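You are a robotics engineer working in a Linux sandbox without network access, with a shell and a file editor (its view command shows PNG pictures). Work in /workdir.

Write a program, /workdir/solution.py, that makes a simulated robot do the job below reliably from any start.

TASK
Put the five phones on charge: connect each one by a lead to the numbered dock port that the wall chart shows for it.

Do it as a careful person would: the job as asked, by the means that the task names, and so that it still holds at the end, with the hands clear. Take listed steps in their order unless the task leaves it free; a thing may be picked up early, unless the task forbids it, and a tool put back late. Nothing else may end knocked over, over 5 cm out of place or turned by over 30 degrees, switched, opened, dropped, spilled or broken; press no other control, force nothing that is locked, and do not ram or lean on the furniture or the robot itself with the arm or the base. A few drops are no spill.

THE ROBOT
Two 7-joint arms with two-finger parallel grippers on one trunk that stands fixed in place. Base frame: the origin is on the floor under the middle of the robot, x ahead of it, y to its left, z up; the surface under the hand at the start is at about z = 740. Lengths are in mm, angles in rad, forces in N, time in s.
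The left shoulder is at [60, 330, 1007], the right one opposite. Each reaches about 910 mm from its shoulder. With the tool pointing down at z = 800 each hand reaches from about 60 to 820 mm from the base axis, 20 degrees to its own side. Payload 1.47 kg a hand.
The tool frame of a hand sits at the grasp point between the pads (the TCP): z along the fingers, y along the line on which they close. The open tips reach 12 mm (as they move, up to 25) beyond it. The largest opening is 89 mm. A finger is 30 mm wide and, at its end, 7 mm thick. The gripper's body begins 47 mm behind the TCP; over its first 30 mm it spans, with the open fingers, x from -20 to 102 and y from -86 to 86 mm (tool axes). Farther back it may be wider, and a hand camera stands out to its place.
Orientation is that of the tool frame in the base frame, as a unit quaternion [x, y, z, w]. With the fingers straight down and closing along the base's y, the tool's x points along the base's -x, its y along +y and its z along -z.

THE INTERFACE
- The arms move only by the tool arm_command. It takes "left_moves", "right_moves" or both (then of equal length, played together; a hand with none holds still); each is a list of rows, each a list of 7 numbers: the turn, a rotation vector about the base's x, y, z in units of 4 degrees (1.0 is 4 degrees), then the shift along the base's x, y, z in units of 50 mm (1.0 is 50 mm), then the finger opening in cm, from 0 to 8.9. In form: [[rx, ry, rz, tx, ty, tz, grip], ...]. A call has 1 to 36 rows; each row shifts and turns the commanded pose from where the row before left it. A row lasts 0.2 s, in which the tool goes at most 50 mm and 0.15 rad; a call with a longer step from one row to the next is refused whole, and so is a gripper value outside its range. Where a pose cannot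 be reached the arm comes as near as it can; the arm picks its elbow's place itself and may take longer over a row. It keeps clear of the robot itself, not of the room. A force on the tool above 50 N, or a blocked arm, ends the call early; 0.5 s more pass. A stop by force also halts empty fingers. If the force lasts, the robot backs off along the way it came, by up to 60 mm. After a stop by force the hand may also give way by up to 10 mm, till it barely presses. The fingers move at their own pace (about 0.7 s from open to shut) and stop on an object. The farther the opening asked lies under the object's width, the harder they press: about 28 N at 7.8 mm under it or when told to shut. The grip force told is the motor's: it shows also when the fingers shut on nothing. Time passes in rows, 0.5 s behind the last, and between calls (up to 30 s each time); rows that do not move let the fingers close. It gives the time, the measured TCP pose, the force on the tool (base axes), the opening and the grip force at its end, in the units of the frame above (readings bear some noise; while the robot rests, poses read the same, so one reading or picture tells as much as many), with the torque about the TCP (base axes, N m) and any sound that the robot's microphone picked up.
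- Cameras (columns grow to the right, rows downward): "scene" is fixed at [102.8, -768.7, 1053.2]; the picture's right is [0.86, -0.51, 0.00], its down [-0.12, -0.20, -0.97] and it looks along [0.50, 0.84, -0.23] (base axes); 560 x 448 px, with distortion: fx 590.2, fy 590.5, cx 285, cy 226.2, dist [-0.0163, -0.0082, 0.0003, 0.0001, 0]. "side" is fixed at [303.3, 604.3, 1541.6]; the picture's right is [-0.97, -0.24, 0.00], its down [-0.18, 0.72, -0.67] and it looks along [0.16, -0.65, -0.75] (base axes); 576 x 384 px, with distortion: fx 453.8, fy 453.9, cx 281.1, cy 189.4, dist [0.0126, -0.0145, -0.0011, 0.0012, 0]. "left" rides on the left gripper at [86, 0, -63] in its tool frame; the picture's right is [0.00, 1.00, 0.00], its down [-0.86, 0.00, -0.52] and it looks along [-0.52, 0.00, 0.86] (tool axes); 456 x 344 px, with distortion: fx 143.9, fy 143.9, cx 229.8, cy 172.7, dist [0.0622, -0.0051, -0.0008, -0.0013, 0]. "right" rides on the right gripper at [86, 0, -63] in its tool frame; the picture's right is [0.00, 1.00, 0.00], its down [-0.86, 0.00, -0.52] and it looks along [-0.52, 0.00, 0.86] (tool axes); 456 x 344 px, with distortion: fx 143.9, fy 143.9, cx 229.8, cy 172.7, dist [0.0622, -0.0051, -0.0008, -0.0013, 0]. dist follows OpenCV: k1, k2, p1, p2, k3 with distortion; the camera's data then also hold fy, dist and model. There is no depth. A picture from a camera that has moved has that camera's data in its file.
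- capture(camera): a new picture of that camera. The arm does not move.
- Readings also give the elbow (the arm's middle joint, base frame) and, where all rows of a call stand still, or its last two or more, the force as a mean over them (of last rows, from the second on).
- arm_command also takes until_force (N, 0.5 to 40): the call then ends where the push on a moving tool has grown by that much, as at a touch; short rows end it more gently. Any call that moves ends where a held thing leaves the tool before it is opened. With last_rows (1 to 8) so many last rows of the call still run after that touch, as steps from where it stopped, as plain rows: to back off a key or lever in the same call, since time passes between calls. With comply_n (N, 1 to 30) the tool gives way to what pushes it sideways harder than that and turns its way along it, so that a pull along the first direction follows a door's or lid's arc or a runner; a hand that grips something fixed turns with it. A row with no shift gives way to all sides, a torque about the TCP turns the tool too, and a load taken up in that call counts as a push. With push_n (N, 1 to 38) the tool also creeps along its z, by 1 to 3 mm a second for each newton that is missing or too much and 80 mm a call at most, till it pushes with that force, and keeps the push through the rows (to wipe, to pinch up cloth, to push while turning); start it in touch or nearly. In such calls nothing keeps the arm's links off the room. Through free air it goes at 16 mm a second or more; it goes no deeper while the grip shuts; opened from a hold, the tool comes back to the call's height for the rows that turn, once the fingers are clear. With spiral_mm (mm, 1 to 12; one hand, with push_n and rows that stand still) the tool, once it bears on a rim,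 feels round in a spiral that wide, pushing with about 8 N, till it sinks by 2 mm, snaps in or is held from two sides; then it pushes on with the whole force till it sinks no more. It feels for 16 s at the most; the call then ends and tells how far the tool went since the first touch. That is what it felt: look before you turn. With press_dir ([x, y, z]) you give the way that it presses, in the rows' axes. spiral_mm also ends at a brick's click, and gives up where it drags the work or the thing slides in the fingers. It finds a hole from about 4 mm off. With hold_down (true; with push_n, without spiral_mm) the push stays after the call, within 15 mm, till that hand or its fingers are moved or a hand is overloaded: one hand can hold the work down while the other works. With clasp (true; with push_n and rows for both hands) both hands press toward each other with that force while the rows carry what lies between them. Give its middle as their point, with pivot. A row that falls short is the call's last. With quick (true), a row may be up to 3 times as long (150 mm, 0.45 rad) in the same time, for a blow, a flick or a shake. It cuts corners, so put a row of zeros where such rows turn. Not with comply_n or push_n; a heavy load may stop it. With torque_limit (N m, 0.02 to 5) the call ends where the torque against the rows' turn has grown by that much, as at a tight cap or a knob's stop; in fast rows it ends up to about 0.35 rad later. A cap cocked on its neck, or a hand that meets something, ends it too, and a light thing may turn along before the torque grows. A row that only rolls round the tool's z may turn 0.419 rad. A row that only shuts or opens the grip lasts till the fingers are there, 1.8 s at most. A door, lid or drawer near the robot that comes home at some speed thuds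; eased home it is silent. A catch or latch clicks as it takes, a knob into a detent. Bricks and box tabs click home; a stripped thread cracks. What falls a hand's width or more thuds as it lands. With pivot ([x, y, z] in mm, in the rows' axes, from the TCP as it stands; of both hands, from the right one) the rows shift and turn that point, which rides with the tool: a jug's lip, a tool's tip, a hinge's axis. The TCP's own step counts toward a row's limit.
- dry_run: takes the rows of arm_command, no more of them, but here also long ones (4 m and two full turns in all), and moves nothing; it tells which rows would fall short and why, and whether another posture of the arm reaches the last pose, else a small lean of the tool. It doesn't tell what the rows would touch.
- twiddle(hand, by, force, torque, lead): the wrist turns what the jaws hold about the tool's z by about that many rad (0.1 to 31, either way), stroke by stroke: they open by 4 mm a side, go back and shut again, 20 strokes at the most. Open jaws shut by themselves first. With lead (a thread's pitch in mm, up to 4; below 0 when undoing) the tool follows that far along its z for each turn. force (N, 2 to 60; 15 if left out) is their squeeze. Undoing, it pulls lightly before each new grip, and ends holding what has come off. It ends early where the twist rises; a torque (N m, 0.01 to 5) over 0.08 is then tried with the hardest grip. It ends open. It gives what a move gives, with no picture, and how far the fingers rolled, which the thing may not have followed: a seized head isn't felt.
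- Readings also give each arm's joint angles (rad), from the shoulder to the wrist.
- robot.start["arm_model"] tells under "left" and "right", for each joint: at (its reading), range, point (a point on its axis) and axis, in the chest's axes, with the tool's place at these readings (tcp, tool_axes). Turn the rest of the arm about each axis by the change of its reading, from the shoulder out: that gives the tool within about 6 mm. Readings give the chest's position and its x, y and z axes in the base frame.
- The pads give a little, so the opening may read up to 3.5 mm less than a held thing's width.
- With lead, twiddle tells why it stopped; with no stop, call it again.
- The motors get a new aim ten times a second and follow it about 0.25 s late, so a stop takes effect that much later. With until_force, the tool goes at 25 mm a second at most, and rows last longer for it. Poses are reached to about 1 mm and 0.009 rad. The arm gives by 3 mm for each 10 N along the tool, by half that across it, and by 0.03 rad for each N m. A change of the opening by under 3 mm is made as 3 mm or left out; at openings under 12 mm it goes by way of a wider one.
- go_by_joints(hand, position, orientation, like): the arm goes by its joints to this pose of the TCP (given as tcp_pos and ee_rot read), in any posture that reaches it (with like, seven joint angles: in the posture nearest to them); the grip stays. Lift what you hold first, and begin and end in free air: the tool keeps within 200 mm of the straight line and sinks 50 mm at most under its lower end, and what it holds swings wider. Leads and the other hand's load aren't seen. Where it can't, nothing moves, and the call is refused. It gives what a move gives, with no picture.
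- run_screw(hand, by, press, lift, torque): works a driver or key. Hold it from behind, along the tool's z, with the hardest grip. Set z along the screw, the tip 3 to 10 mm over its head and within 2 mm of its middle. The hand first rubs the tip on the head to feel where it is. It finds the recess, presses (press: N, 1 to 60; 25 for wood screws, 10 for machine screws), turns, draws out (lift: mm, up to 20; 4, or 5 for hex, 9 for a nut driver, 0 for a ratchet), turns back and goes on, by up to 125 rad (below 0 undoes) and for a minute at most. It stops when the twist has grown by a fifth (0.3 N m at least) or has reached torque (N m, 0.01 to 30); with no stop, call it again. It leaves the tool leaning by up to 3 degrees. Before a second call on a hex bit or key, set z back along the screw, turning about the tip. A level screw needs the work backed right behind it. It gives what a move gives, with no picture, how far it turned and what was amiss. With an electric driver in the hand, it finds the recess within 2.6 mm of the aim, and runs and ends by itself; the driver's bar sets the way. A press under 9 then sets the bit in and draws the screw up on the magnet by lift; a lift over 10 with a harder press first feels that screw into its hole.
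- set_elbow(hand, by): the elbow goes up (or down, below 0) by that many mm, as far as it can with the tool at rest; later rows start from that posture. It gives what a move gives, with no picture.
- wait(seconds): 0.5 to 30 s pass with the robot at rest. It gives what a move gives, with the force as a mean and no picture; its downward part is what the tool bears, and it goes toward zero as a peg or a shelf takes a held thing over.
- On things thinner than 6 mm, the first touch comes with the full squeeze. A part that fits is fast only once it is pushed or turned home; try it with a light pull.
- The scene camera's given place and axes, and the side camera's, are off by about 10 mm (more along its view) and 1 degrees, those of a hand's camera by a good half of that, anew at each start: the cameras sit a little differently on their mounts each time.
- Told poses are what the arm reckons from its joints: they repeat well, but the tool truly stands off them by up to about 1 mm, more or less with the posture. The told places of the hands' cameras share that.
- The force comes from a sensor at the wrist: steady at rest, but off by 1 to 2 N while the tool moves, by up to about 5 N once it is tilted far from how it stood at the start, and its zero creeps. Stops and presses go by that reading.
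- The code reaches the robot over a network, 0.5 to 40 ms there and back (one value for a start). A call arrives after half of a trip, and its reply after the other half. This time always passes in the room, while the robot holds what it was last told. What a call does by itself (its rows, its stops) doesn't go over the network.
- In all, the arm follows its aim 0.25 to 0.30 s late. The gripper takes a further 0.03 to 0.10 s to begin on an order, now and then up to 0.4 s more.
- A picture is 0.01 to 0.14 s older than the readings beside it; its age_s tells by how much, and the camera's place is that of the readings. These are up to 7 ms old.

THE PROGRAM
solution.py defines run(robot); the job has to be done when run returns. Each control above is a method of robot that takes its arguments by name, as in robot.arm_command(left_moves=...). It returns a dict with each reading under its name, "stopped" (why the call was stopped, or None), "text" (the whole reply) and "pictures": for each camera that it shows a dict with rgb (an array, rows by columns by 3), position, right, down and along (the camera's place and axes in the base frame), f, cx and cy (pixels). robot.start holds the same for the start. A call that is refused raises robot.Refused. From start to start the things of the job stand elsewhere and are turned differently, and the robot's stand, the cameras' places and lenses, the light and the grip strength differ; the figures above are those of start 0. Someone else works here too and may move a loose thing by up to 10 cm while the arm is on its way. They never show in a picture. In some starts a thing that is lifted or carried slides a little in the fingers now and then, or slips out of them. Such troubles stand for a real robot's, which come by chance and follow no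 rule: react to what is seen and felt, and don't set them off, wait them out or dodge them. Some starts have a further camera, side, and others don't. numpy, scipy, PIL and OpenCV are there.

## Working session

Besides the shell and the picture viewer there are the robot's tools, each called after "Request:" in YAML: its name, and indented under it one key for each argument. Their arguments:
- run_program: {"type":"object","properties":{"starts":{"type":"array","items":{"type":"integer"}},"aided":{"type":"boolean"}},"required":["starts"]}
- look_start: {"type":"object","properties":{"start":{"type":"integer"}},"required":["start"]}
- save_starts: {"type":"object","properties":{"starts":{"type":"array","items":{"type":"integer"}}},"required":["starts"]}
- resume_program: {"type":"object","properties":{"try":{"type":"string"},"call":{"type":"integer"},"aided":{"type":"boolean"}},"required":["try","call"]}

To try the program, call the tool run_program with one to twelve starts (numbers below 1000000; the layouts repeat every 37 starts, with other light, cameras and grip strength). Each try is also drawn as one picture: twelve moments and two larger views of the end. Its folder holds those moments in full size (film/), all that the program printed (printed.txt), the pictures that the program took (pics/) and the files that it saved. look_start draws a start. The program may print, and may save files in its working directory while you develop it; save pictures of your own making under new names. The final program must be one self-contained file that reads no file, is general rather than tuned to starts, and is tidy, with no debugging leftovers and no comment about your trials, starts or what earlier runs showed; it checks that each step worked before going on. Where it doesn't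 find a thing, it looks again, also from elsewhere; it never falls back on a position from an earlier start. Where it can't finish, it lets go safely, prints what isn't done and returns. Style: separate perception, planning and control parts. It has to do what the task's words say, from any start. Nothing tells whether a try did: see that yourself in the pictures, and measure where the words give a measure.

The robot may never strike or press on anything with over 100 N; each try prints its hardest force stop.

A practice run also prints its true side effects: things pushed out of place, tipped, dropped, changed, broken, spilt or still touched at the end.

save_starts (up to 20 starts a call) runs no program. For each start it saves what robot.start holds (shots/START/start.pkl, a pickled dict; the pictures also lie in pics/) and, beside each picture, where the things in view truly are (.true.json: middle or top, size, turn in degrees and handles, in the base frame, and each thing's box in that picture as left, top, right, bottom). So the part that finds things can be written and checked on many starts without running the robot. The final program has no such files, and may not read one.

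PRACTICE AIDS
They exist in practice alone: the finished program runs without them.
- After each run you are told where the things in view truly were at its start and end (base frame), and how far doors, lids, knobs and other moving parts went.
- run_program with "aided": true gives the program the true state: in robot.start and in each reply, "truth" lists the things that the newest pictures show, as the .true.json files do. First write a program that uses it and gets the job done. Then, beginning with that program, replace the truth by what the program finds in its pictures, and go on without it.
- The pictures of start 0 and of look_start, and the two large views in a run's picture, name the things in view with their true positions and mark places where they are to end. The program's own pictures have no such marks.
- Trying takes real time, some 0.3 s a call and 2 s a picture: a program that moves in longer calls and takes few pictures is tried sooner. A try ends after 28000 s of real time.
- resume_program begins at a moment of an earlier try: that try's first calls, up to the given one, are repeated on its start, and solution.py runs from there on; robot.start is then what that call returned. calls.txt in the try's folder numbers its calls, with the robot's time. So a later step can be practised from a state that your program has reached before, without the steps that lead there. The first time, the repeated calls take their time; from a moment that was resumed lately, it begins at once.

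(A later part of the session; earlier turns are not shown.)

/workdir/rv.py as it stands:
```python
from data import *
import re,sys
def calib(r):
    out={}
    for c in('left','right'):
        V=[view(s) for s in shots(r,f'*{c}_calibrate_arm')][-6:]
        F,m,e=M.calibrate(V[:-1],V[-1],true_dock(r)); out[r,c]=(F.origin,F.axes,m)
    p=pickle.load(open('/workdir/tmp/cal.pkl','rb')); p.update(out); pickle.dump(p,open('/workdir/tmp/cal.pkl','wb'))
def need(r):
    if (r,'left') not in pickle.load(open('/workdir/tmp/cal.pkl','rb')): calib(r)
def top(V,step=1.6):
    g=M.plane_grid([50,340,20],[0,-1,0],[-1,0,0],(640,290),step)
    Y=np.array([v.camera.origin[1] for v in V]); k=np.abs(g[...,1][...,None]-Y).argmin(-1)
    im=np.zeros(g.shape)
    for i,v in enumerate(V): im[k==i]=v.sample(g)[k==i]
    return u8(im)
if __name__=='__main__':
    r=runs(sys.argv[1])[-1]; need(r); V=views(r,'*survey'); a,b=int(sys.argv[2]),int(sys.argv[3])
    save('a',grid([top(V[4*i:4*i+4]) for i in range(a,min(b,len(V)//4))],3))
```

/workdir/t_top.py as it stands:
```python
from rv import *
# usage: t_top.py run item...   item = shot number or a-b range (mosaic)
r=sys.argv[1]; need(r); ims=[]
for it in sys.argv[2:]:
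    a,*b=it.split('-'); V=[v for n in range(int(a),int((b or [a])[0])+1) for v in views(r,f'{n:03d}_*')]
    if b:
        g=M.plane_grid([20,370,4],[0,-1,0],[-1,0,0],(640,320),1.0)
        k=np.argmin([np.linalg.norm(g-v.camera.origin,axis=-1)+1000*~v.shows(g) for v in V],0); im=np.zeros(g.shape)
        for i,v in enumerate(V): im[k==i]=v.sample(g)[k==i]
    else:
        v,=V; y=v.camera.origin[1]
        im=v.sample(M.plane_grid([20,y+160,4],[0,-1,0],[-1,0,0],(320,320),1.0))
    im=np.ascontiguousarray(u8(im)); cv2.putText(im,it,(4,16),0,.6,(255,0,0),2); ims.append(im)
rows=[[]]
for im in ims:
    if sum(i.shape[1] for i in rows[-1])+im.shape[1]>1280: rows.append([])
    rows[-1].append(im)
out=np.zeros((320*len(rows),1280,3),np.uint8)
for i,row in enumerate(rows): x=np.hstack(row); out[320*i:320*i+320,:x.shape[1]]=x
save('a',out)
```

Request:
run_program:
  starts: [153,126,127,128,130,131,133,134,136,139,140,141]
  aided: true

```text
start 153: the program ran to its end; ended at 1088 s after 622 calls; force stops 0; side effects: none; picture: runs/025_start153/film.png
truly, at the start (base frame, mm): white charging lead middle [362.0, 184.0, 743.0]; wide white plug middle [447.0, 263.0, 744.0], turned -61.0 degrees; slim white plug middle [476.0, 217.0, 744.0], turned -61.0 degrees; black charging lead middle [325.0, 125.0, 743.0]; wide black plug middle [444.0, 118.0, 744.0], turned -104.0 degrees; slim black plug middle [426.0, 68.0, 744.0], turned -109.0 degrees; purple charging lead middle [381.0, 7.0, 742.0]; wide purple plug middle [485.0, 63.0, 744.0], turned -75.0 degrees; slim purple plug middle [499.0, 11.0, 744.0], turned -75.0 degrees; pink charging lead middle [364.0, -124.0, 742.0]; wide pink plug middle [468.0, -68.0, 744.0], turned -75.0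 degrees; slim pink plug middle [482.0, -120.0, 744.0], turned -75.0 degrees; grey charging lead middle [355.0, -269.0, 742.0]; wide grey plug middle [458.0, -212.0, 744.0], turned -74.0 degrees; round grey plug middle [477.0, -263.0, 744.0], turned -74.0 degrees; screen spray middle [312.0, 317.0, 793.0], turned -90.0 degrees
truly, at the end (base frame, mm): white charging lead middle [443.0, 174.0, 759.0]; wide white plug middle [534.0, 93.0, 760.0], turned -90.0 degrees; slim white plug middle [538.0, 249.0, 788.0], turned -90.0 degrees; black charging lead middle [465.0, 17.0, 764.0]; wide black plug middle [534.0, -115.0, 759.0], turned -91.0 degrees; slim black plug middle [538.0, 145.0, 789.0], turned -90.0 degrees; purple charging lead middle [428.0, 114.0, 758.0]; wide purple plug middle [534.0, 197.0, 760.0], turned -89.0 degrees; slim purple plug middle [538.0, 41.0, 789.0], turned -90.0 degrees; pink charging lead middle [443.0, -119.0, 757.0]; wide pink plug middle [534.0, -219.0, 760.0], turned -90.0 degrees; slim pink plug middle [537.0, -63.0, 788.0], turned -90.0 degrees; grey charging lead middle [434.0, -111.0, 753.0]; wide grey plug middle [534.0, -11.0, 760.0], turned -90.0 degrees; round grey plug middle [542.0, -167.0, 789.0], turned -90.0 degrees; swab tube middle [312.0, 483.0, 780.0], turned -90.0 degrees

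start 126: the program ran to its end; ended at 777 s after 443 calls; force stops 0; side effects: none; picture: runs/025_start126/film.png
truly, at the start (base frame, mm): white charging lead middle [343.0, 268.0, 742.0]; wide white plug middle [455.0, 305.0, 744.0], turned -85.0 degrees; slim white plug middle [460.0, 251.0, 744.0], turned -85.0 degrees; black charging lead middle [264.0, 177.0, 742.0]; wide black plug middle [382.0, 178.0, 744.0], turned -103.0 degrees; slim black plug middle [370.0, 125.0, 744.0], turned -103.0 degrees; purple charging lead middle [322.0, 38.0, 742.0]; wide purple plug middle [430.0, 86.0, 744.0], turned -79.0 degrees; slim purple plug middle [440.0, 33.0, 744.0], turned -79.0 degrees; pink charging lead middle [329.0, -97.0, 742.0]; wide pink plug middle [428.0, -33.0, 744.0], turned -70.0 degrees; slim pink plug middle [446.0, -83.0, 744.0], turned -70.0 degrees; grey charging lead middle [295.0, -198.0, 742.0]; wide grey plug middle [401.0, -146.0, 744.0], turned -77.0 degrees; round grey plug middle [417.0, -197.0, 744.0], turned -77.0 degrees; blue cased phone middle [582.0, 299.0, 789.0], turned -90.0 degrees
truly, at the end (base frame, mm): white charging lead middle [393.0, 225.0, 760.0]; wide white plug middle [484.0, 143.0, 760.0], turned -90.0 degrees; slim white plug middle [488.0, 299.0, 789.0], turned -90.0 degrees; black charging lead middle [423.0, 62.0, 766.0]; wide black plug middle [484.0, -65.0, 760.0], turned -91.0 degrees; slim black plug middle [488.0, 195.0, 789.0], turned -89.0 degrees; purple charging lead middle [378.0, 164.0, 757.0]; wide purple plug middle [484.0, 247.0, 760.0], turned -90.0 degrees; slim purple plug middle [488.0, 91.0, 789.0], turned -90.0 degrees; pink charging lead middle [392.0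, -69.0, 758.0]; wide pink plug middle [483.0, -169.0, 760.0], turned -91.0 degrees; slim pink plug middle [488.0, -13.0, 789.0], turned -90.0 degrees; grey charging lead middle [384.0, -62.0, 753.0]; wide grey plug middle [483.0, 39.0, 760.0], turned -89.0 degrees; round grey plug middle [491.0, -117.0, 789.0], turned -90.0 degrees; swab tube middle [262.0, 533.0, 780.0], turned -90.0 degrees

start 127: the program ran to its end; ended at 1037 s after 613 calls; force stops 0; side effects: none; picture: runs/025_start127/film.png
truly, at the start (base frame, mm): white charging lead middle [311.0, 262.0, 743.0]; wide white plug middle [406.0, 290.0, 744.0], turned -101.0 degrees; slim white plug middle [441.0, 245.0, 744.0], turned -90.0 degrees; black charging lead middle [308.0, 188.0, 743.0]; wide black plug middle [421.0, 156.0, 744.0], turned -117.0 degrees; slim black plug middle [397.0, 110.0, 744.0], turned -119.0 degrees; purple charging lead middle [290.0, -21.0, 742.0]; wide purple plug middle [401.0, 17.0, 744.0], turned -84.0 degrees; slim purple plug middle [407.0, -36.0, 744.0], turned -84.0 degrees; pink charging lead middle [325.0, -104.0, 742.0]; wide pink plug middle [442.0, -89.0, 744.0], turned -95.0 degrees; slim pink plug middle [436.0, -143.0, 744.0], turned -96.0 degrees; grey charging lead middle [258.0, -167.0, 742.0]; wide grey plug middle [367.0, -185.0, 744.0], turned -112.0 degrees; round grey plug middle [363.0, -236.0, 744.0], turned -118.0 degrees; yellow cased phone middle [560.0, -167.0, 789.0], turned -90.0 degrees
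truly, at the end (base frame, mm): white charging lead middle [393.0, 175.0, 760.0]; wide white plug middle [484.0, 93.0, 760.0], turned -90.0 degrees; slim white plug middle [488.0, 249.0, 789.0], turned -89.0 degrees; black charging lead middle [413.0, 17.0, 763.0]; wide black plug middle [484.0, -115.0, 760.0], turned -90.0 degrees; slim black plug middle [488.0, 145.0, 788.0], turned -90.0 degrees; purple charging lead middle [378.0, 114.0, 758.0]; wide purple plug middle [483.0, 197.0, 760.0], turned -89.0 degrees; slim purple plug middle [488.0, 41.0, 789.0], turned -90.0 degrees; pink charging lead middle [393.0, -120.0, 758.0]; wide pink plug middle [484.0, -219.0, 760.0], turned -90.0 degrees; slim pink plug middle [488.0, -63.0, 789.0], turned -90.0 degrees; grey charging lead middle [384.0, -111.0, 754.0]; wide grey plug middle [484.0, -11.0, 760.0], turned -90.0 degrees; round grey plug middle [492.0, -167.0, 789.0], turned -90.0 degrees; white caddy middle [447.0, 467.0, 753.0], turned -90.0 degrees

start 128: the program ran to its end; ended at 857 s after 509 calls; force stops 0; side effects: none; picture: runs/025_start128/film.png
truly, at the start (base frame, mm): white charging lead middle [296.0, 266.0, 742.0]; wide white plug middle [415.0, 277.0, 744.0], turned -102.0 degrees; slim white plug middle [404.0, 224.0, 744.0], turned -102.0 degrees; black charging lead middle [301.0, 141.0, 742.0]; wide black plug middle [412.0, 181.0, 744.0], turned -84.0 degrees; slim black plug middle [418.0, 127.0, 744.0], turned -84.0 degrees; purple charging lead middle [296.0, 63.0, 742.0]; wide purple plug middle [413.0, 75.0, 744.0], turned -98.0 degrees; slim purple plug middle [406.0, 21.0, 744.0], turned -98.0 degrees; pink charging lead middle [266.0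, -42.0, 742.0]; wide pink plug middle [383.0, -37.0, 744.0], turned -101.0 degrees; slim pink plug middle [373.0, -90.0, 744.0], turned -101.0 degrees; grey charging lead middle [285.0, -176.0, 742.0]; wide grey plug middle [402.0, -193.0, 744.0], turned -111.0 degrees; round grey plug middle [386.0, -244.0, 744.0], turned -111.0 degrees; yellow cased phone middle [560.0, -167.0, 789.0], turned -90.0 degrees
truly, at the end (base frame, mm): white charging lead middle [393.0, 175.0, 760.0]; wide white plug middle [484.0, 93.0, 760.0], turned -90.0 degrees; slim white plug middle [488.0, 249.0, 789.0], turned -90.0 degrees; black charging lead middle [423.0, 11.0, 766.0]; wide black plug middle [484.0, -115.0, 760.0], turned -90.0 degrees; slim black plug middle [488.0, 145.0, 788.0], turned -89.0 degrees; purple charging lead middle [378.0, 115.0, 757.0]; wide purple plug middle [484.0, 197.0, 760.0], turned -89.0 degrees; slim purple plug middle [488.0, 42.0, 789.0], turned -90.0 degrees; pink charging lead middle [393.0, -120.0, 758.0]; wide pink plug middle [484.0, -219.0, 760.0], turned -90.0 degrees; slim pink plug middle [488.0, -63.0, 789.0], turned -91.0 degrees; grey charging lead middle [384.0, -112.0, 754.0]; wide grey plug middle [484.0, -11.0, 760.0], turned -89.0 degrees; round grey plug middle [492.0, -167.0, 789.0], turned -90.0 degrees; swab tube middle [262.0, 483.0, 780.0], turned -90.0 degrees

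start 130: the program ran to its end; ended at 755 s after 427 calls; force stops 0; side effects: none; picture: runs/025_start130/film.png
truly, at the start (base frame, mm): white charging lead middle [366.0, 284.0, 742.0]; wide white plug middle [463.0, 350.0, 744.0], turned -69.0 degrees; slim white plug middle [483.0, 299.0, 744.0], turned -69.0 degrees; black charging lead middle [351.0, 172.0, 742.0]; wide black plug middle [463.0, 207.0, 744.0], turned -86.0 degrees; slim black plug middle [467.0, 153.0, 744.0], turned -86.0 degrees; purple charging lead middle [355.0, 79.0, 742.0]; wide purple plug middle [473.0, 88.0, 744.0], turned -99.0 degrees; slim purple plug middle [464.0, 35.0, 744.0], turned -99.0 degrees; pink charging lead middle [335.0, -41.0, 742.0]; wide pink plug middle [448.0, -5.0, 744.0], turned -86.0 degrees; slim pink plug middle [452.0, -59.0, 744.0], turned -86.0 degrees; grey charging lead middle [369.0, -194.0, 742.0]; wide grey plug middle [465.0, -125.0, 744.0], turned -68.0 degrees; round grey plug middle [489.0, -174.0, 744.0], turned -68.0 degrees; yellow cased phone middle [610.0, -117.0, 789.0], turned -90.0 degrees
truly, at the end (base frame, mm): white charging lead middle [443.0, 224.0, 759.0]; wide white plug middle [534.0, 143.0, 759.0], turned -90.0 degrees; slim white plug middle [538.0, 299.0, 789.0], turned -90.0 degrees; black charging lead middle [464.0, 68.0, 762.0]; wide black plug middle [533.0, -65.0, 760.0], turned -91.0 degrees; slim black plug middle [538.0, 195.0, 789.0], turned -90.0 degrees; purple charging lead middle [427.0, 165.0, 757.0]; wide purple plug middle [533.0, 247.0, 760.0], turned -88.0 degrees; slim purple plug middle [537.0, 91.0, 789.0], turned -92.0 degrees; pink charging lead middle [442.0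, -70.0, 758.0]; wide pink plug middle [534.0, -169.0, 760.0], turned -91.0 degrees; slim pink plug middle [537.0, -12.0, 789.0], turned -91.0 degrees; grey charging lead middle [433.0, -62.0, 754.0]; wide grey plug middle [533.0, 39.0, 760.0], turned -89.0 degrees; round grey plug middle [541.0, -117.0, 789.0], turned -90.0 degrees; swab tube middle [312.0, 533.0, 780.0], turned -90.0 degrees

start 131: the program ran to its end; ended at 995 s after 603 calls; force stops 1, the hardest at 70 N; side effects: none; picture: runs/025_start131/film.png
truly, at the start (base frame, mm): white charging lead middle [312.0, 206.0, 742.0]; wide white plug middle [400.0, 283.0, 744.0], turned -62.0 degrees; slim white plug middle [426.0, 236.0, 744.0], turned -62.0 degrees; black charging lead middle [340.0, 65.0, 742.0]; wide black plug middle [414.0, 155.0, 744.0], turned -54.0 degrees; slim black plug middle [447.0, 112.0, 744.0], turned -53.0 degrees; purple charging lead middle [281.0, 26.0, 743.0]; wide purple plug middle [398.0, 37.0, 745.0], turned -98.0 degrees; slim purple plug middle [391.0, -17.0, 744.0], turned -97.0 degrees; pink charging lead middle [294.0, -97.0, 742.0]; wide pink plug middle [405.0, -56.0, 744.0], turned -83.0 degrees; slim pink plug middle [412.0, -110.0, 744.0], turned -83.0 degrees; grey charging lead middle [276.0, -191.0, 742.0]; wide grey plug middle [394.0, -195.0, 744.0], turned -105.0 degrees; round grey plug middle [383.0, -248.0, 744.0], turned -105.0 degrees; yellow cased phone middle [560.0, -167.0, 789.0], turned -90.0 degrees
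truly, at the end (base frame, mm): white charging lead middle [394.0, 173.0, 759.0]; wide white plug middle [484.0, 93.0, 759.0], turned -90.0 degrees; slim white plug middle [487.0, 248.0, 788.0], turned -88.0 degrees; black charging lead middle [404.0, 21.0, 763.0]; wide black plug middle [483.0, -115.0, 760.0], turned -91.0 degrees; slim black plug middle [488.0, 145.0, 788.0], turned -90.0 degrees; purple charging lead middle [378.0, 114.0, 757.0]; wide purple plug middle [484.0, 197.0, 760.0], turned -89.0 degrees; slim purple plug middle [488.0, 41.0, 789.0], turned -90.0 degrees; pink charging lead middle [393.0, -120.0, 758.0]; wide pink plug middle [484.0, -218.0, 760.0], turned -91.0 degrees; slim pink plug middle [488.0, -63.0, 789.0], turned -90.0 degrees; grey charging lead middle [384.0, -111.0, 753.0]; wide grey plug middle [484.0, -11.0, 760.0], turned -90.0 degrees; round grey plug middle [491.0, -167.0, 789.0], turned -90.0 degrees; swab tube middle [262.0, 483.0, 780.0], turned -90.0 degrees

start 133: the program ran to its end; ended at 870 s after 514 calls; force stops 0; side effects: none; picture: runs/025_start133/film.png
truly, at the start (base frame, mm): white charging lead middle [259.0, 320.0, 742.0]; wide white plug middle [379.0, 318.0, 744.0], turned -109.0 degrees; slim white plug middle [361.0, 267.0, 744.0], turned -109.0 degrees; black charging lead middle [342.0, 132.0, 742.0]; wide black plug middle [429.0, 212.0, 744.0], turned -60.0 degrees; slim black plug middle [455.0, 165.0, 744.0], turned -62.0 degrees; purple charging lead middle [318.0, 99.0, 744.0]; wide purple plug middle [434.0, 118.0, 745.0], turned -93.0 degrees; slim purple plug middle [430.0, 65.0, 744.0], turned -95.0 degrees; pink charging lead middle [304.0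, -55.0, 742.0]; wide pink plug middle [413.0, -30.0, 744.0], turned -81.0 degrees; slim pink plug middle [422.0, -84.0, 744.0], turned -81.0 degrees; grey charging lead middle [263.0, -160.0, 742.0]; wide grey plug middle [363.0, -98.0, 744.0], turned -71.0 degrees; round grey plug middle [384.0, -148.0, 744.0], turned -71.0 degrees; yellow cased phone middle [560.0, -117.0, 789.0], turned -90.0 degrees
truly, at the end (base frame, mm): white charging lead middle [393.0, 225.0, 761.0]; wide white plug middle [484.0, 143.0, 760.0], turned -90.0 degrees; slim white plug middle [488.0, 299.0, 789.0], turned -90.0 degrees; black charging lead middle [414.0, 66.0, 764.0]; wide black plug middle [484.0, -65.0, 760.0], turned -91.0 degrees; slim black plug middle [488.0, 194.0, 788.0], turned -90.0 degrees; purple charging lead middle [378.0, 165.0, 757.0]; wide purple plug middle [484.0, 247.0, 760.0], turned -90.0 degrees; slim purple plug middle [488.0, 91.0, 789.0], turned -90.0 degrees; pink charging lead middle [396.0, -67.0, 757.0]; wide pink plug middle [484.0, -169.0, 759.0], turned -90.0 degrees; slim pink plug middle [488.0, -13.0, 788.0], turned -91.0 degrees; grey charging lead middle [384.0, -59.0, 753.0]; wide grey plug middle [484.0, 39.0, 760.0], turned -90.0 degrees; round grey plug middle [492.0, -117.0, 789.0], turned -90.0 degrees; swab tube middle [262.0, 533.0, 780.0], turned -90.0 degrees

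start 134: the program ran to its end; ended at 1145 s after 639 calls; force stops 0; side effects: none; picture: runs/025_start134/film.png
truly, at the start (base frame, mm): white charging lead middle [293.0, 182.0, 742.0]; wide white plug middle [411.0, 181.0, 744.0], turned -104.0 degrees; slim white plug middle [398.0, 128.0, 744.0], turned -104.0 degrees; black charging lead middle [389.0, 76.0, 742.0]; wide black plug middle [496.0, 126.0, 744.0], turned -78.0 degrees; slim black plug middle [507.0, 73.0, 744.0], turned -78.0 degrees; purple charging lead middle [373.0, -78.0, 743.0]; wide purple plug middle [476.0, -18.0, 744.0], turned -69.0 degrees; slim purple plug middle [487.0, -68.0, 744.0], turned -70.0 degrees; pink charging lead middle [353.0, -127.0, 743.0]; wide pink plug middle [468.0, -131.0, 745.0], turned -103.0 degrees; slim pink plug middle [459.0, -181.0, 744.0], turned -107.0 degrees; grey charging lead middle [378.0, -292.0, 742.0]; wide grey plug middle [485.0, -242.0, 744.0], turned -78.0 degrees; round grey plug middle [500.0, -294.0, 744.0], turned -78.0 degrees; yellow cased phone middle [610.0, -217.0, 789.0], turned -90.0 degrees
truly, at the end (base frame, mm): white charging lead middle [442.0, 124.0, 760.0]; wide white plug middle [534.0, 43.0, 760.0], turned -91.0 degrees; slim white plug middle [537.0, 199.0, 789.0], turned -88.0 degrees; black charging lead middle [464.0, -33.0, 765.0]; wide black plug middle [534.0, -164.0, 760.0], turned -92.0 degrees; slim black plug middle [538.0, 95.0, 788.0], turned -90.0 degrees; purple charging lead middle [427.0, 65.0, 757.0]; wide purple plug middle [533.0, 147.0, 760.0], turned -90.0 degrees; slim purple plug middle [538.0, -9.0, 789.0], turned -90.0 degrees; pink charging lead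 middle [442.0, -169.0, 758.0]; wide pink plug middle [533.0, -268.0, 760.0], turned -93.0 degrees; slim pink plug middle [538.0, -113.0, 789.0], turned -90.0 degrees; grey charging lead middle [434.0, -162.0, 753.0]; wide grey plug middle [533.0, -61.0, 760.0], turned -89.0 degrees; round grey plug middle [542.0, -217.0, 789.0], turned -90.0 degrees; white caddy middle [497.0, 417.0, 753.0], turned -90.0 degrees

start 136: the program ran to its end; ended at 763 s after 440 calls; force stops 0; side effects: none; picture: runs/025_start136/film.png
truly, at the start (base frame, mm): white charging lead middle [337.0, 239.0, 742.0]; wide white plug middle [457.0, 260.0, 744.0], turned -115.0 degrees; slim white plug middle [435.0, 211.0, 744.0], turned -115.0 degrees; black charging lead middle [297.0, 101.0, 743.0]; wide black plug middle [412.0, 130.0, 744.0], turned -86.0 degrees; slim black plug middle [411.0, 76.0, 744.0], turned -90.0 degrees; purple charging lead middle [302.0, 28.0, 742.0]; wide purple plug middle [416.0, -2.0, 744.0], turned -118.0 degrees; slim purple plug middle [390.0, -50.0, 744.0], turned -118.0 degrees; pink charging lead middle [337.0, -76.0, 742.0]; wide pink plug middle [455.0, -76.0, 744.0], turned -103.0 degrees; slim pink plug middle [443.0, -129.0, 744.0], turned -103.0 degrees; grey charging lead middle [308.0, -205.0, 742.0]; wide grey plug middle [425.0, -215.0, 744.0], turned -108.0 degrees; round grey plug middle [413.0, -268.0, 744.0], turned -108.0 degrees; yellow cased phone middle [560.0, -217.0, 789.0], turned -90.0 degrees
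truly, at the end (base frame, mm): white charging lead middle [397.0, 131.0, 761.0]; wide white plug middle [484.0, 43.0, 760.0], turned -90.0 degrees; slim white plug middle [488.0, 199.0, 789.0], turned -90.0 degrees; black charging lead middle [415.0, -33.0, 762.0]; wide black plug middle [484.0, -165.0, 760.0], turned -91.0 degrees; slim black plug middle [488.0, 95.0, 789.0], turned -89.0 degrees; purple charging lead middle [378.0, 67.0, 757.0]; wide purple plug middle [484.0, 147.0, 760.0], turned -90.0 degrees; slim purple plug middle [488.0, -9.0, 789.0], turned -90.0 degrees; pink charging lead middle [392.0, -171.0, 758.0]; wide pink plug middle [484.0, -269.0, 760.0], turned -90.0 degrees; slim pink plug middle [487.0, -113.0, 788.0], turned -90.0 degrees; grey charging lead middle [383.0, -161.0, 754.0]; wide grey plug middle [484.0, -61.0, 760.0], turned -89.0 degrees; round grey plug middle [490.0, -217.0, 789.0], turned -90.0 degrees; swab tube middle [262.0, 433.0, 780.0], turned -90.0 degrees

start 139: the program ran to its end; ended at 2364 s after 1396 calls; force stops 0; side effects: none; picture: runs/025_start139/film.png
truly, at the start (base frame, mm): white charging lead middle [326.0, 188.0, 743.0]; wide white plug middle [411.0, 266.0, 744.0], turned -68.0 degrees; slim white plug middle [440.0, 218.0, 744.0], turned -59.0 degrees; black charging lead middle [298.0, 172.0, 744.0]; wide black plug middle [416.0, 158.0, 745.0], turned -110.0 degrees; slim black plug middle [396.0, 108.0, 744.0], turned -109.0 degrees; purple charging lead middle [313.0, 42.0, 742.0]; wide purple plug middle [431.0, 48.0, 744.0], turned -100.0 degrees; slim purple plug middle [421.0, -5.0, 744.0], turned -100.0 degrees; pink charging lead middle [334.0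, -146.0, 743.0]; wide pink plug middle [435.0, -77.0, 744.0], turned -66.0 degrees; slim pink plug middle [444.0, -130.0, 744.0], turned -66.0 degrees; grey charging lead middle [337.0, -213.0, 743.0]; wide grey plug middle [449.0, -177.0, 744.0], turned -82.0 degrees; round grey plug middle [458.0, -230.0, 744.0], turned -86.0 degrees; red cased phone middle [582.0, 145.0, 789.0], turned -90.0 degrees
truly, at the end (base frame, mm): white charging lead middle [425.0, 183.0, 759.0]; wide white plug middle [483.0, 94.0, 760.0], turned -94.0 degrees; slim white plug middle [488.0, 249.0, 789.0], turned -92.0 degrees; black charging lead middle [386.0, 151.0, 751.0]; wide black plug middle [456.0, 216.0, 745.0], turned -71.0 degrees; slim black plug middle [486.0, 148.0, 787.0], turned -100.0 degrees; purple charging lead middle [379.0, 125.0, 757.0]; wide purple plug middle [484.0, 197.0, 760.0], turned -91.0 degrees; slim purple plug middle [488.0, 42.0, 789.0], turned -91.0 degrees; pink charging lead middle [386.0, -125.0, 791.0]; wide pink plug middle [483.0, -218.0, 761.0], turned -94.0 degrees; slim pink plug middle [487.0, -63.0, 790.0], turned -90.0 degrees; grey charging lead middle [346.0, -163.0, 782.0]; wide grey plug middle [330.0, -81.0, 762.0], turned -94.0 degrees; round grey plug middle [492.0, -167.0, 789.0], turned -90.0 degrees; swab tube middle [262.0, 483.0, 780.0], turned -90.0 degrees

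start 140: the program ran to its end; ended at 825 s after 479 calls; force stops 0; side effects: none; picture: runs/025_start140/film.png
truly, at the start (base frame, mm): white charging lead middle [290.0, 235.0, 742.0]; wide white plug middle [407.0, 249.0, 744.0], turned -97.0 degrees; slim white plug middle [401.0, 195.0, 744.0], turned -97.0 degrees; black charging lead middle [280.0, 146.0, 742.0]; wide black plug middle [397.0, 161.0, 744.0], turned -96.0 degrees; slim black plug middle [391.0, 107.0, 744.0], turned -96.0 degrees; purple charging lead middle [292.0, -13.0, 742.0]; wide purple plug middle [395.0, 44.0, 744.0], turned -74.0 degrees; slim purple plug middle [410.0, -7.0, 744.0], turned -74.0 degrees; pink charging lead middle [270.0, -95.0, 743.0]; wide pink plug middle [382.0, -49.0, 744.0], turned -79.0 degrees; slim pink plug middle [386.0, -105.0, 744.0], turned -84.0 degrees; grey charging lead middle [326.0, -132.0, 742.0]; wide grey plug middle [437.0, -170.0, 744.0], turned -120.0 degrees; round grey plug middle [413.0, -219.0, 744.0], turned -120.0 degrees; yellow cased phone middle [560.0, -167.0, 789.0], turned -90.0 degrees
truly, at the end (base frame, mm): white charging lead middle [393.0, 174.0, 760.0]; wide white plug middle [484.0, 93.0, 760.0], turned -90.0 degrees; slim white plug middle [488.0, 249.0, 789.0], turned -89.0 degrees; black charging lead middle [414.0, 17.0, 763.0]; wide black plug middle [484.0, -115.0, 760.0], turned -90.0 degrees; slim black plug middle [488.0, 145.0, 789.0], turned -89.0 degrees; purple charging lead middle [378.0, 115.0, 757.0]; wide purple plug middle [484.0, 197.0, 760.0], turned -90.0 degrees; slim purple plug middle [488.0, 41.0, 789.0], turned -90.0 degrees; pink charging lead middle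 [392.0, -120.0, 757.0]; wide pink plug middle [484.0, -218.0, 760.0], turned -91.0 degrees; slim pink plug middle [487.0, -63.0, 788.0], turned -88.0 degrees; grey charging lead middle [384.0, -111.0, 754.0]; wide grey plug middle [484.0, -11.0, 760.0], turned -89.0 degrees; round grey plug middle [491.0, -167.0, 789.0], turned -90.0 degrees; spray cap middle [262.0, 377.0, 754.0], turned -90.0 degrees

start 141: the program ran to its end; ended at 920 s after 541 calls; force stops 0; side effects: none; picture: runs/025_start141/film.png
truly, at the start (base frame, mm): white charging lead middle [306.0, 267.0, 742.0]; wide white plug middle [429.0, 261.0, 744.0], turned -123.0 degrees; slim white plug middle [399.0, 215.0, 744.0], turned -123.0 degrees; black charging lead middle [276.0, 130.0, 742.0]; wide black plug middle [391.0, 154.0, 744.0], turned -91.0 degrees; slim black plug middle [390.0, 100.0, 744.0], turned -91.0 degrees; purple charging lead middle [329.0, -5.0, 742.0]; wide purple plug middle [443.0, 23.0, 744.0], turned -90.0 degrees; slim purple plug middle [444.0, -31.0, 744.0], turned -90.0 degrees; pink charging lead middle [275.0, -131.0, 742.0]; wide pink plug middle [367.0, -57.0, 744.0], turned -65.0 degrees; slim pink plug middle [391.0, -106.0, 744.0], turned -65.0 degrees; grey charging lead middle [260.0, -235.0, 742.0]; wide grey plug middle [352.0, -161.0, 744.0], turned -64.0 degrees; round grey plug middle [379.0, -208.0, 744.0], turned -64.0 degrees; yellow cased phone middle [560.0, -167.0, 789.0], turned -90.0 degrees
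truly, at the end (base frame, mm): white charging lead middle [396.0, 178.0, 761.0]; wide white plug middle [484.0, 93.0, 760.0], turned -90.0 degrees; slim white plug middle [488.0, 249.0, 789.0], turned -90.0 degrees; black charging lead middle [413.0, 14.0, 767.0]; wide black plug middle [484.0, -115.0, 760.0], turned -90.0 degrees; slim black plug middle [488.0, 145.0, 789.0], turned -89.0 degrees; purple charging lead middle [378.0, 115.0, 757.0]; wide purple plug middle [484.0, 197.0, 760.0], turned -89.0 degrees; slim purple plug middle [488.0, 41.0, 789.0], turned -90.0 degrees; pink charging lead middle [393.0, -138.0, 756.0]; wide pink plug middle [484.0, -218.0, 760.0], turned -92.0 degrees; slim pink plug middle [488.0, -63.0, 789.0], turned -90.0 degrees; grey charging lead middle [378.0, -92.0, 755.0]; wide grey plug middle [483.0, -11.0, 760.0], turned -89.0 degrees; round grey plug middle [492.0, -167.0, 789.0], turned -90.0 degrees; swab tube middle [262.0, 483.0, 780.0], turned -90.0 degrees
```

```bash
cd /workdir && sed -i "s/re.search('pop|passed its limit|out of reach|left the|thud|block',l)/re.search('pop|passed its limit|out of reach|left the tool|thud|block|leant|the force on',l)/" sm.py && python sm.py '025_start139' && python sm.py '025_start131'
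```

```text
== 025_start139
S16
TANGLE bl/wh pi/gr wh&bl=1.0 pi&gr=1.0
 puw[-62 83.1]#24 piw[-108 -22]#25 pis[-62 -52]#26 grw#27 grr#28
puS [-72 52] #29 I [-75 6] -10 0.82 RELAY to [-72 48] rest 5.4 w 0.0 c 13 S30
 whw#34 whs#35 blw[-115 185.7]#36 bls[-62 148]#37
blW [-125 207.6] #38 I [-89 180] -28 0.85 [740.0, 750.0] RELAY to [-115 187.6] rest 0.9 w 15.9
 puw#39
blW [-125 208.5] #40 I [-107 188] -25 0.91 [740.0, 750.0] RELAY to [-115 192.5] rest 0.8 w 15.9 run [6 -0]
blW [-125 208.5] #41 I [-107 192] -22 0.88 [740.0, 750.0] RELAY to [-115 196.5] rest 1.1 w 15.9 run [6 -0]
 piw[-108 -21]#42
piW [-98 -10] #43 I [-105 -21] 17 0.79
 pus#44 piw#45 S46
TANGLE bl/wh pi/gr wh&bl=1.0 pi&gr=1.0
 whs[-45 275.6]#54
blW [-110 249.6] #55 I [-100 210] -20 0.83 [740.0, 750.0]
 whs[-45 193]#56
blW [-110 192.4] #57 I [-103 182] -14 0.94 [740.0, 750.0] RELAY to [-155 216.4] rest 0.9 w 2.7 c 2 run [-83 4] S58
blW [-110 192.4] #62 I [-111 215] 0 0.93 [739.0, 754.0] RELAY to [-105 196.4] rest 0.7 w 15.9 run [42] S63
TANGLE bl/wh pi/gr wh&bl=1.0 pi&gr=1.0
whS [-55 275.6] #71 I [-87 271] 50 0.92 RELAY to [-45 275.6] rest 1.0 w 12.4 c 1 run [-6 -0]
blW [-110 249.6] #72 I [-104 202] -15 0.89 [740.0, 750.0]
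 whs[-45 193]#73
blW [-110 192.4] #74 I [-112 188] -13 0.96 [740.0, 750.0] RELAY to [-125 180.4] rest 1.1 w 2.4 c 8 run [-75 4] S75
blW [-110 192.4] #79 I [-84 174] -3 0.95 [739.0, 751.0] RELAY to [-105 192.4] rest 0.7 w 16.5 run [42 -0]
blW [-72 184.3] #80 I [-122 194] -1 0.95 [739.0, 753.0] RELAY to [-62 172.3] rest 0.9 w 15.9 c 1 run [-18 -0]
 whs#81
blW [-98 208] #82 #83 I [-91 184] -22 0.87 [740.0, 750.0] RELAY to [-88 192] rest 0.8 w 15.9
blW [-98 208] #84 I [-88 192] -2 0.91 [740.0, 750.0] S85
TANGLE bl/wh pi/gr wh&bl=1.0 pi&gr=1.0
 whs[-45 275.6]#93
blW [-110 249.6] #94 I [-90 198] -18 0.88 [740.0, 750.0] RELAY to [-105 201.6] rest 0.7 w 15.9
 whs[-45 197]#95
blW [-110 192.4] #96 #97 I [-128 162] -25 0.92 [740.0, 750.0] RELAY to [-105 168.4] rest 0.8 w 15.9 run [42 -0]
 whs#98
blW [-125 208] #99 I [-130 182] -33 0.91 [740.0, 750.0] RELAY to [-115 200] rest 0.7 w 15.9 run [24 -0]
blS [-72 156] #100 I [-178 175] -7 0.93 RELAY to [-72 156] rest 1.0 w 12.7 run [24]
 whw#101 S102
TANGLE bl/wh pi/gr wh&bl=1.0 pi&gr=1.0
 whs[-55 271.6]#110
blW [-110 249.6] #111 I [-104 207] -34 0.86 [740.0, 750.0] RELAY to [-105 221.6] rest 0.7 w 15.9
 whs[-45 189]#112
blW [-110 192.4] #113 #114 I [-92 179] -19 0.93 [740.0, 750.0] RELAY to [-165 220.4] rest 0.7 w 3.2 c 1 run [-91 8] S115
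blW [-110 192.4] #119 I [-123 218.9] -2 0.91 [739.0, 754.0] RELAY to [-105 208.4] rest 0.9 w 15.9 run [24]
 whs#120
blS [-72 156] #121 I [-106 183] -5 0.91 RELAY to [-72 156] rest 2.1 w 12.4
 whw#122 S123 grR#127 piS#129 piW#131
grW #133 #134 I [-30 -83] 10 0.82 RELAY to [-132 -72] CORD [-67 -90.7] rest 1.1 w 2.7 S135 MISSING grW ?[-167. -70.1 22.6]
puS #149 I [-72 51] 0 0.83 GRIP rest 0.8 w 12.4 SEATED (0, 0) [7.4 1 0.3] MISSING grW ?[-167. -70.1 22.6]
blS #151 I [-76 159] -12 0.88 GRIP rest 0.9 w 12.4 SEATED (0, 0) [7.4 0.4 -0.1] MISSING grW ?[-167. -70.1 22.6]
blW [-125 208] #153 #154 I [-61 226] 0 0.91 [740.0, 750.0] RELAY to [-165 164] rest 0.8 w 15.9 MISSING grW ?[-167. -70.1 22.6]
puW #155 I [-62 110] 5 0.84 GRIP rest 0.7 w 15.9 SEATED (0, 0) [6.7 0.9 0.2] MISSING grW ?[-167. -70.1 22.6]
blW #157 I [-141 181] 6 0.62 [740.0, 750.0] GRIP rest 0.7 w 2.7 c 1 run [-55.7 -3.6] S158 MISSING grW ?[-167. -70.1 22.6]
blW #172 I [-78 204] -4 0.52 [740.0, 750.0] GRIP rest 0.9 w 2.4 run [-63.8 -3.1] S173
grW #187 INSPECT False [-77.7 161.8] -6 0.31 err [-64.6 -240] 2 [739.0, 785.0] S188
grW #202 INSPECT False [-79 162.3] -4 0.24 err [-71.6 -238] 0 [739.0, 785.0] S203 MISSING grW ?[-167. -70.1 22.6]
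blW #217 I [-77 162] -6 0.9 [739.0, 753.0] S218 MISSING grW ?[-167. -70.1 22.6]
whS #232 I [-23 291] 53 0.93 RELAY to [-102 260] CORD [-43 262] rest 0.9 w 3.2 S233 MISSING grW ?[-167. -70.1 22.6]
whS #247 I [-101 267.5] 6 0.92 [740.0, 750.0] GRIP rest 0.8 w 12.4 SEATED (0, 0) [6.7 0.8 -0.8] MISSING grW ?[-167. -70.1 22.6]
whW #249 I [-129 309] 74 0.89 GRIP rest 0.9 w 15.9 SEATED (0, 0) [8.1 0.7 0] MISSING grW ?[-167. -70.1 22.6]
blW #251 #252 I [-58 191] 33 0.81 [739.0, 753.0] RELAY to [-103 212] rest 0.9 w 4.1 c 150 run [-83 -33] S253
grW #267 INSPECT False [-35.7 225.1] 178 0.24 err [120.9 299.6] 178 [739.0, 785.0] S268
Stopped: dev abort. Not done: blW. Not done: grW.
REAL 4050 cpu 204
== 025_start131
S16
TANGLE pu/bl
 blw[-88 193]#24 bls#25 puw#26 pus#27 piw#28 pis#29 grw#30 grr#31 whw#32 blw[-98 194]#33
blW [-98 206] #34 I [-93 193] 28 0.86
blW [-98 205] #35 I [-93 194] 28 0.9 S36
TANGLE pu/bl
 grR#44 piS#46
piW #48 I [-65 5] 6 0.84 GRIP rest 1.0 w 16.0 SEATED (0, 1.4) [7.2 0.3 0.6]
 grW#50 puS#52 blS#54 blw[-115 188]#56 puW#57
blW #59 #60 I [-72 229] 31 0.94 S61
blW #65 I [-73 229] 31 0.9 S66
blW #70 I [-73 229] 31 0.93 S71
whS #75 I [-71 246] 27 0.93 RELAY to [-82 268] rest 0.9 w 12.4 run [36 -0]
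 whS#76 whW#78
blW #80 #81 I [-103 220] 31 0.92 !!#488 stopped in row 1 (left hand): the force RELAY to [-125 236] rest 5.9 w 2.3 c 121 run [-18] S82
blW #86 I [-88 225] 36 0.74 RELAY to [-143 240] rest 1.1 w 16.0 c 137
blW #87 I [-133 252] 44 0.85 GRIP rest 1.0 w 16.0 SEATED (0, 1.4) [6.1 -0.2 1.4] PRESS whW 16.0
REAL 1760 cpu 60
```

View /workdir/runs/025_start139/film.png

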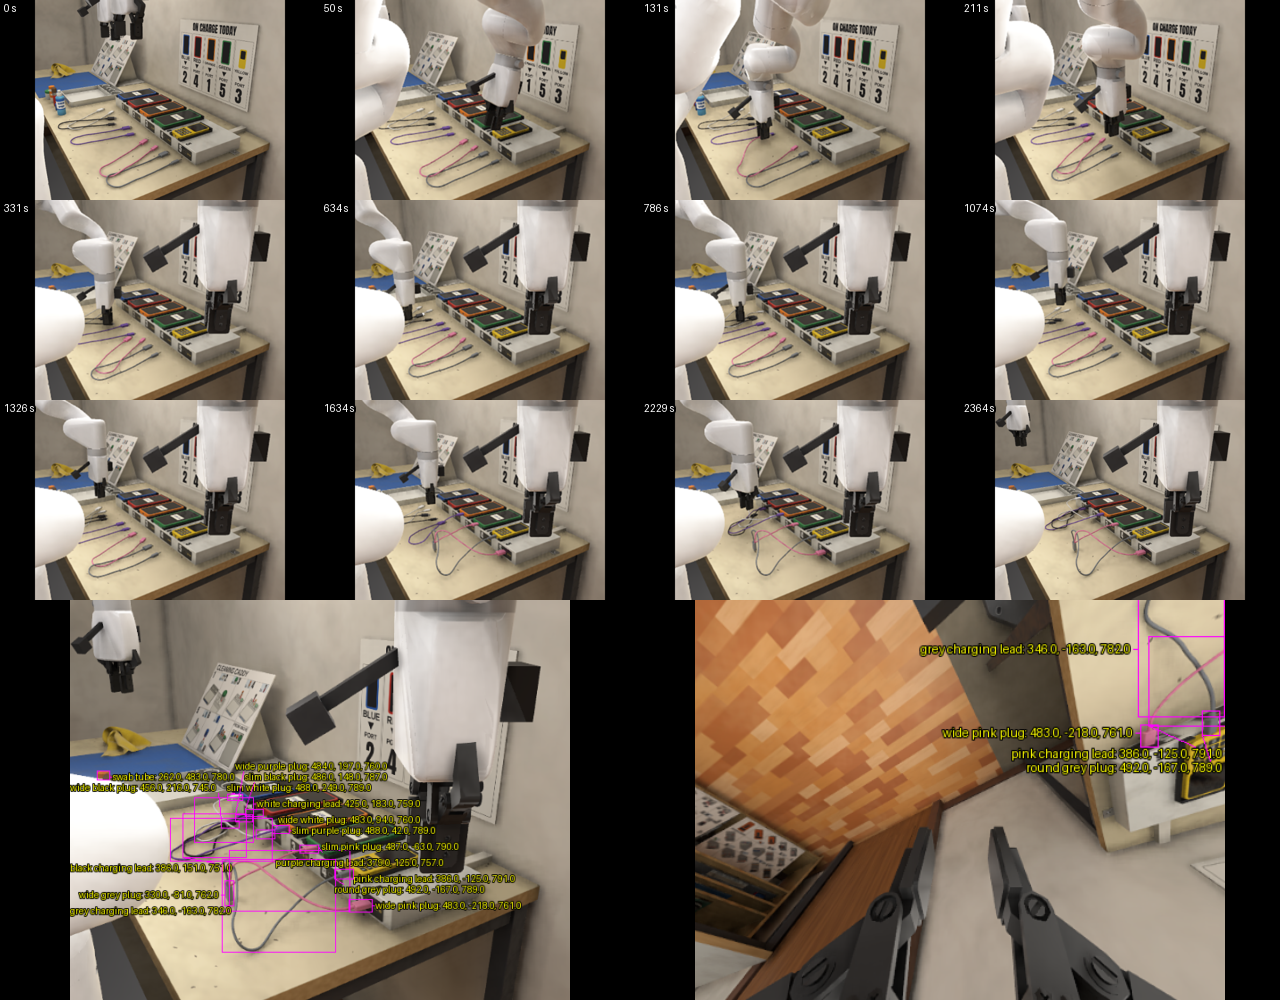

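```bash
cd /workdir && python t_top.py 025_start139 16-23 46-53 54 55 56 57 63-70 123-126; grep -B7 -A4 -E '^   #488 ' runs/025_start131/log.txt | cut -c1-200
```

```text
   #482 shot 81 left inspect
INSPECT True [-103.9  220.8] 31  0.92 err [0.7 1. ] 1 [740.0, 749.0]
   #483 arm l t809 [373.7, 198.2, 839.6] [31.1, 0.2, 0.1] F [0.7, -0.1, 0.0] w 22.0 q -1.9 
   #484 arm l t813 [373.8, 198.1, 770.8] [31.1, 0.3, 0.1] F [0.6, 0.7, 2.5] w 22.0 q -2.3 
   #485 arm l t814 [374.3, 197.6, 770.2] [31.1, 0.4, -0.1] F [0.6, 0.7, 3.6] w 22.0 q -2.3 TOUCH
   #486 arm l t815 [374.0, 198.3, 770.5] [31.2, 0.4, -0.0] F [0.6, 0.6, 2.7] w 22.0 q -2.3 
   #487 arm l t816 [387.9, 206.9, 771.0] [31.0, 0.0, 0.3] F [-0.1, -0.3, 1.6] w 22.0 q -2.4 
   #488 arm l t817 [390.4, 207.3, 773.9] [31.3, -0.2, 0.3] F [-4.17, 1.96, 12.05] w 2.3 q -2.4 stopped in row 1 (left hand): the force on the tool passed its limit at 70 N (the readings are from after
RELAY to [-125.  236.    0.]   rest 5.9 width 2.3 crowding 121 run [-18.   0.]
   #489 arm l t819 [368.4, 224.7, 773.5] [-0.2, -0.1, -0.1] F [3.7, 0.5, 1.3] w 2.3 q -2.6 
   #490 arm l t820 [368.5, 225.2, 771.4] [-0.2, -0.1, -0.1] F [4.0, 0.6, 1.8] w 2.3 q -2.6 
   #491 arm l t822 [369.5, 225.1, 768.3] [-0.2, -0.5, -0.2] F [3.6, 0.8, 2.2] w 2.3 q -2.6 TOUCH
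```

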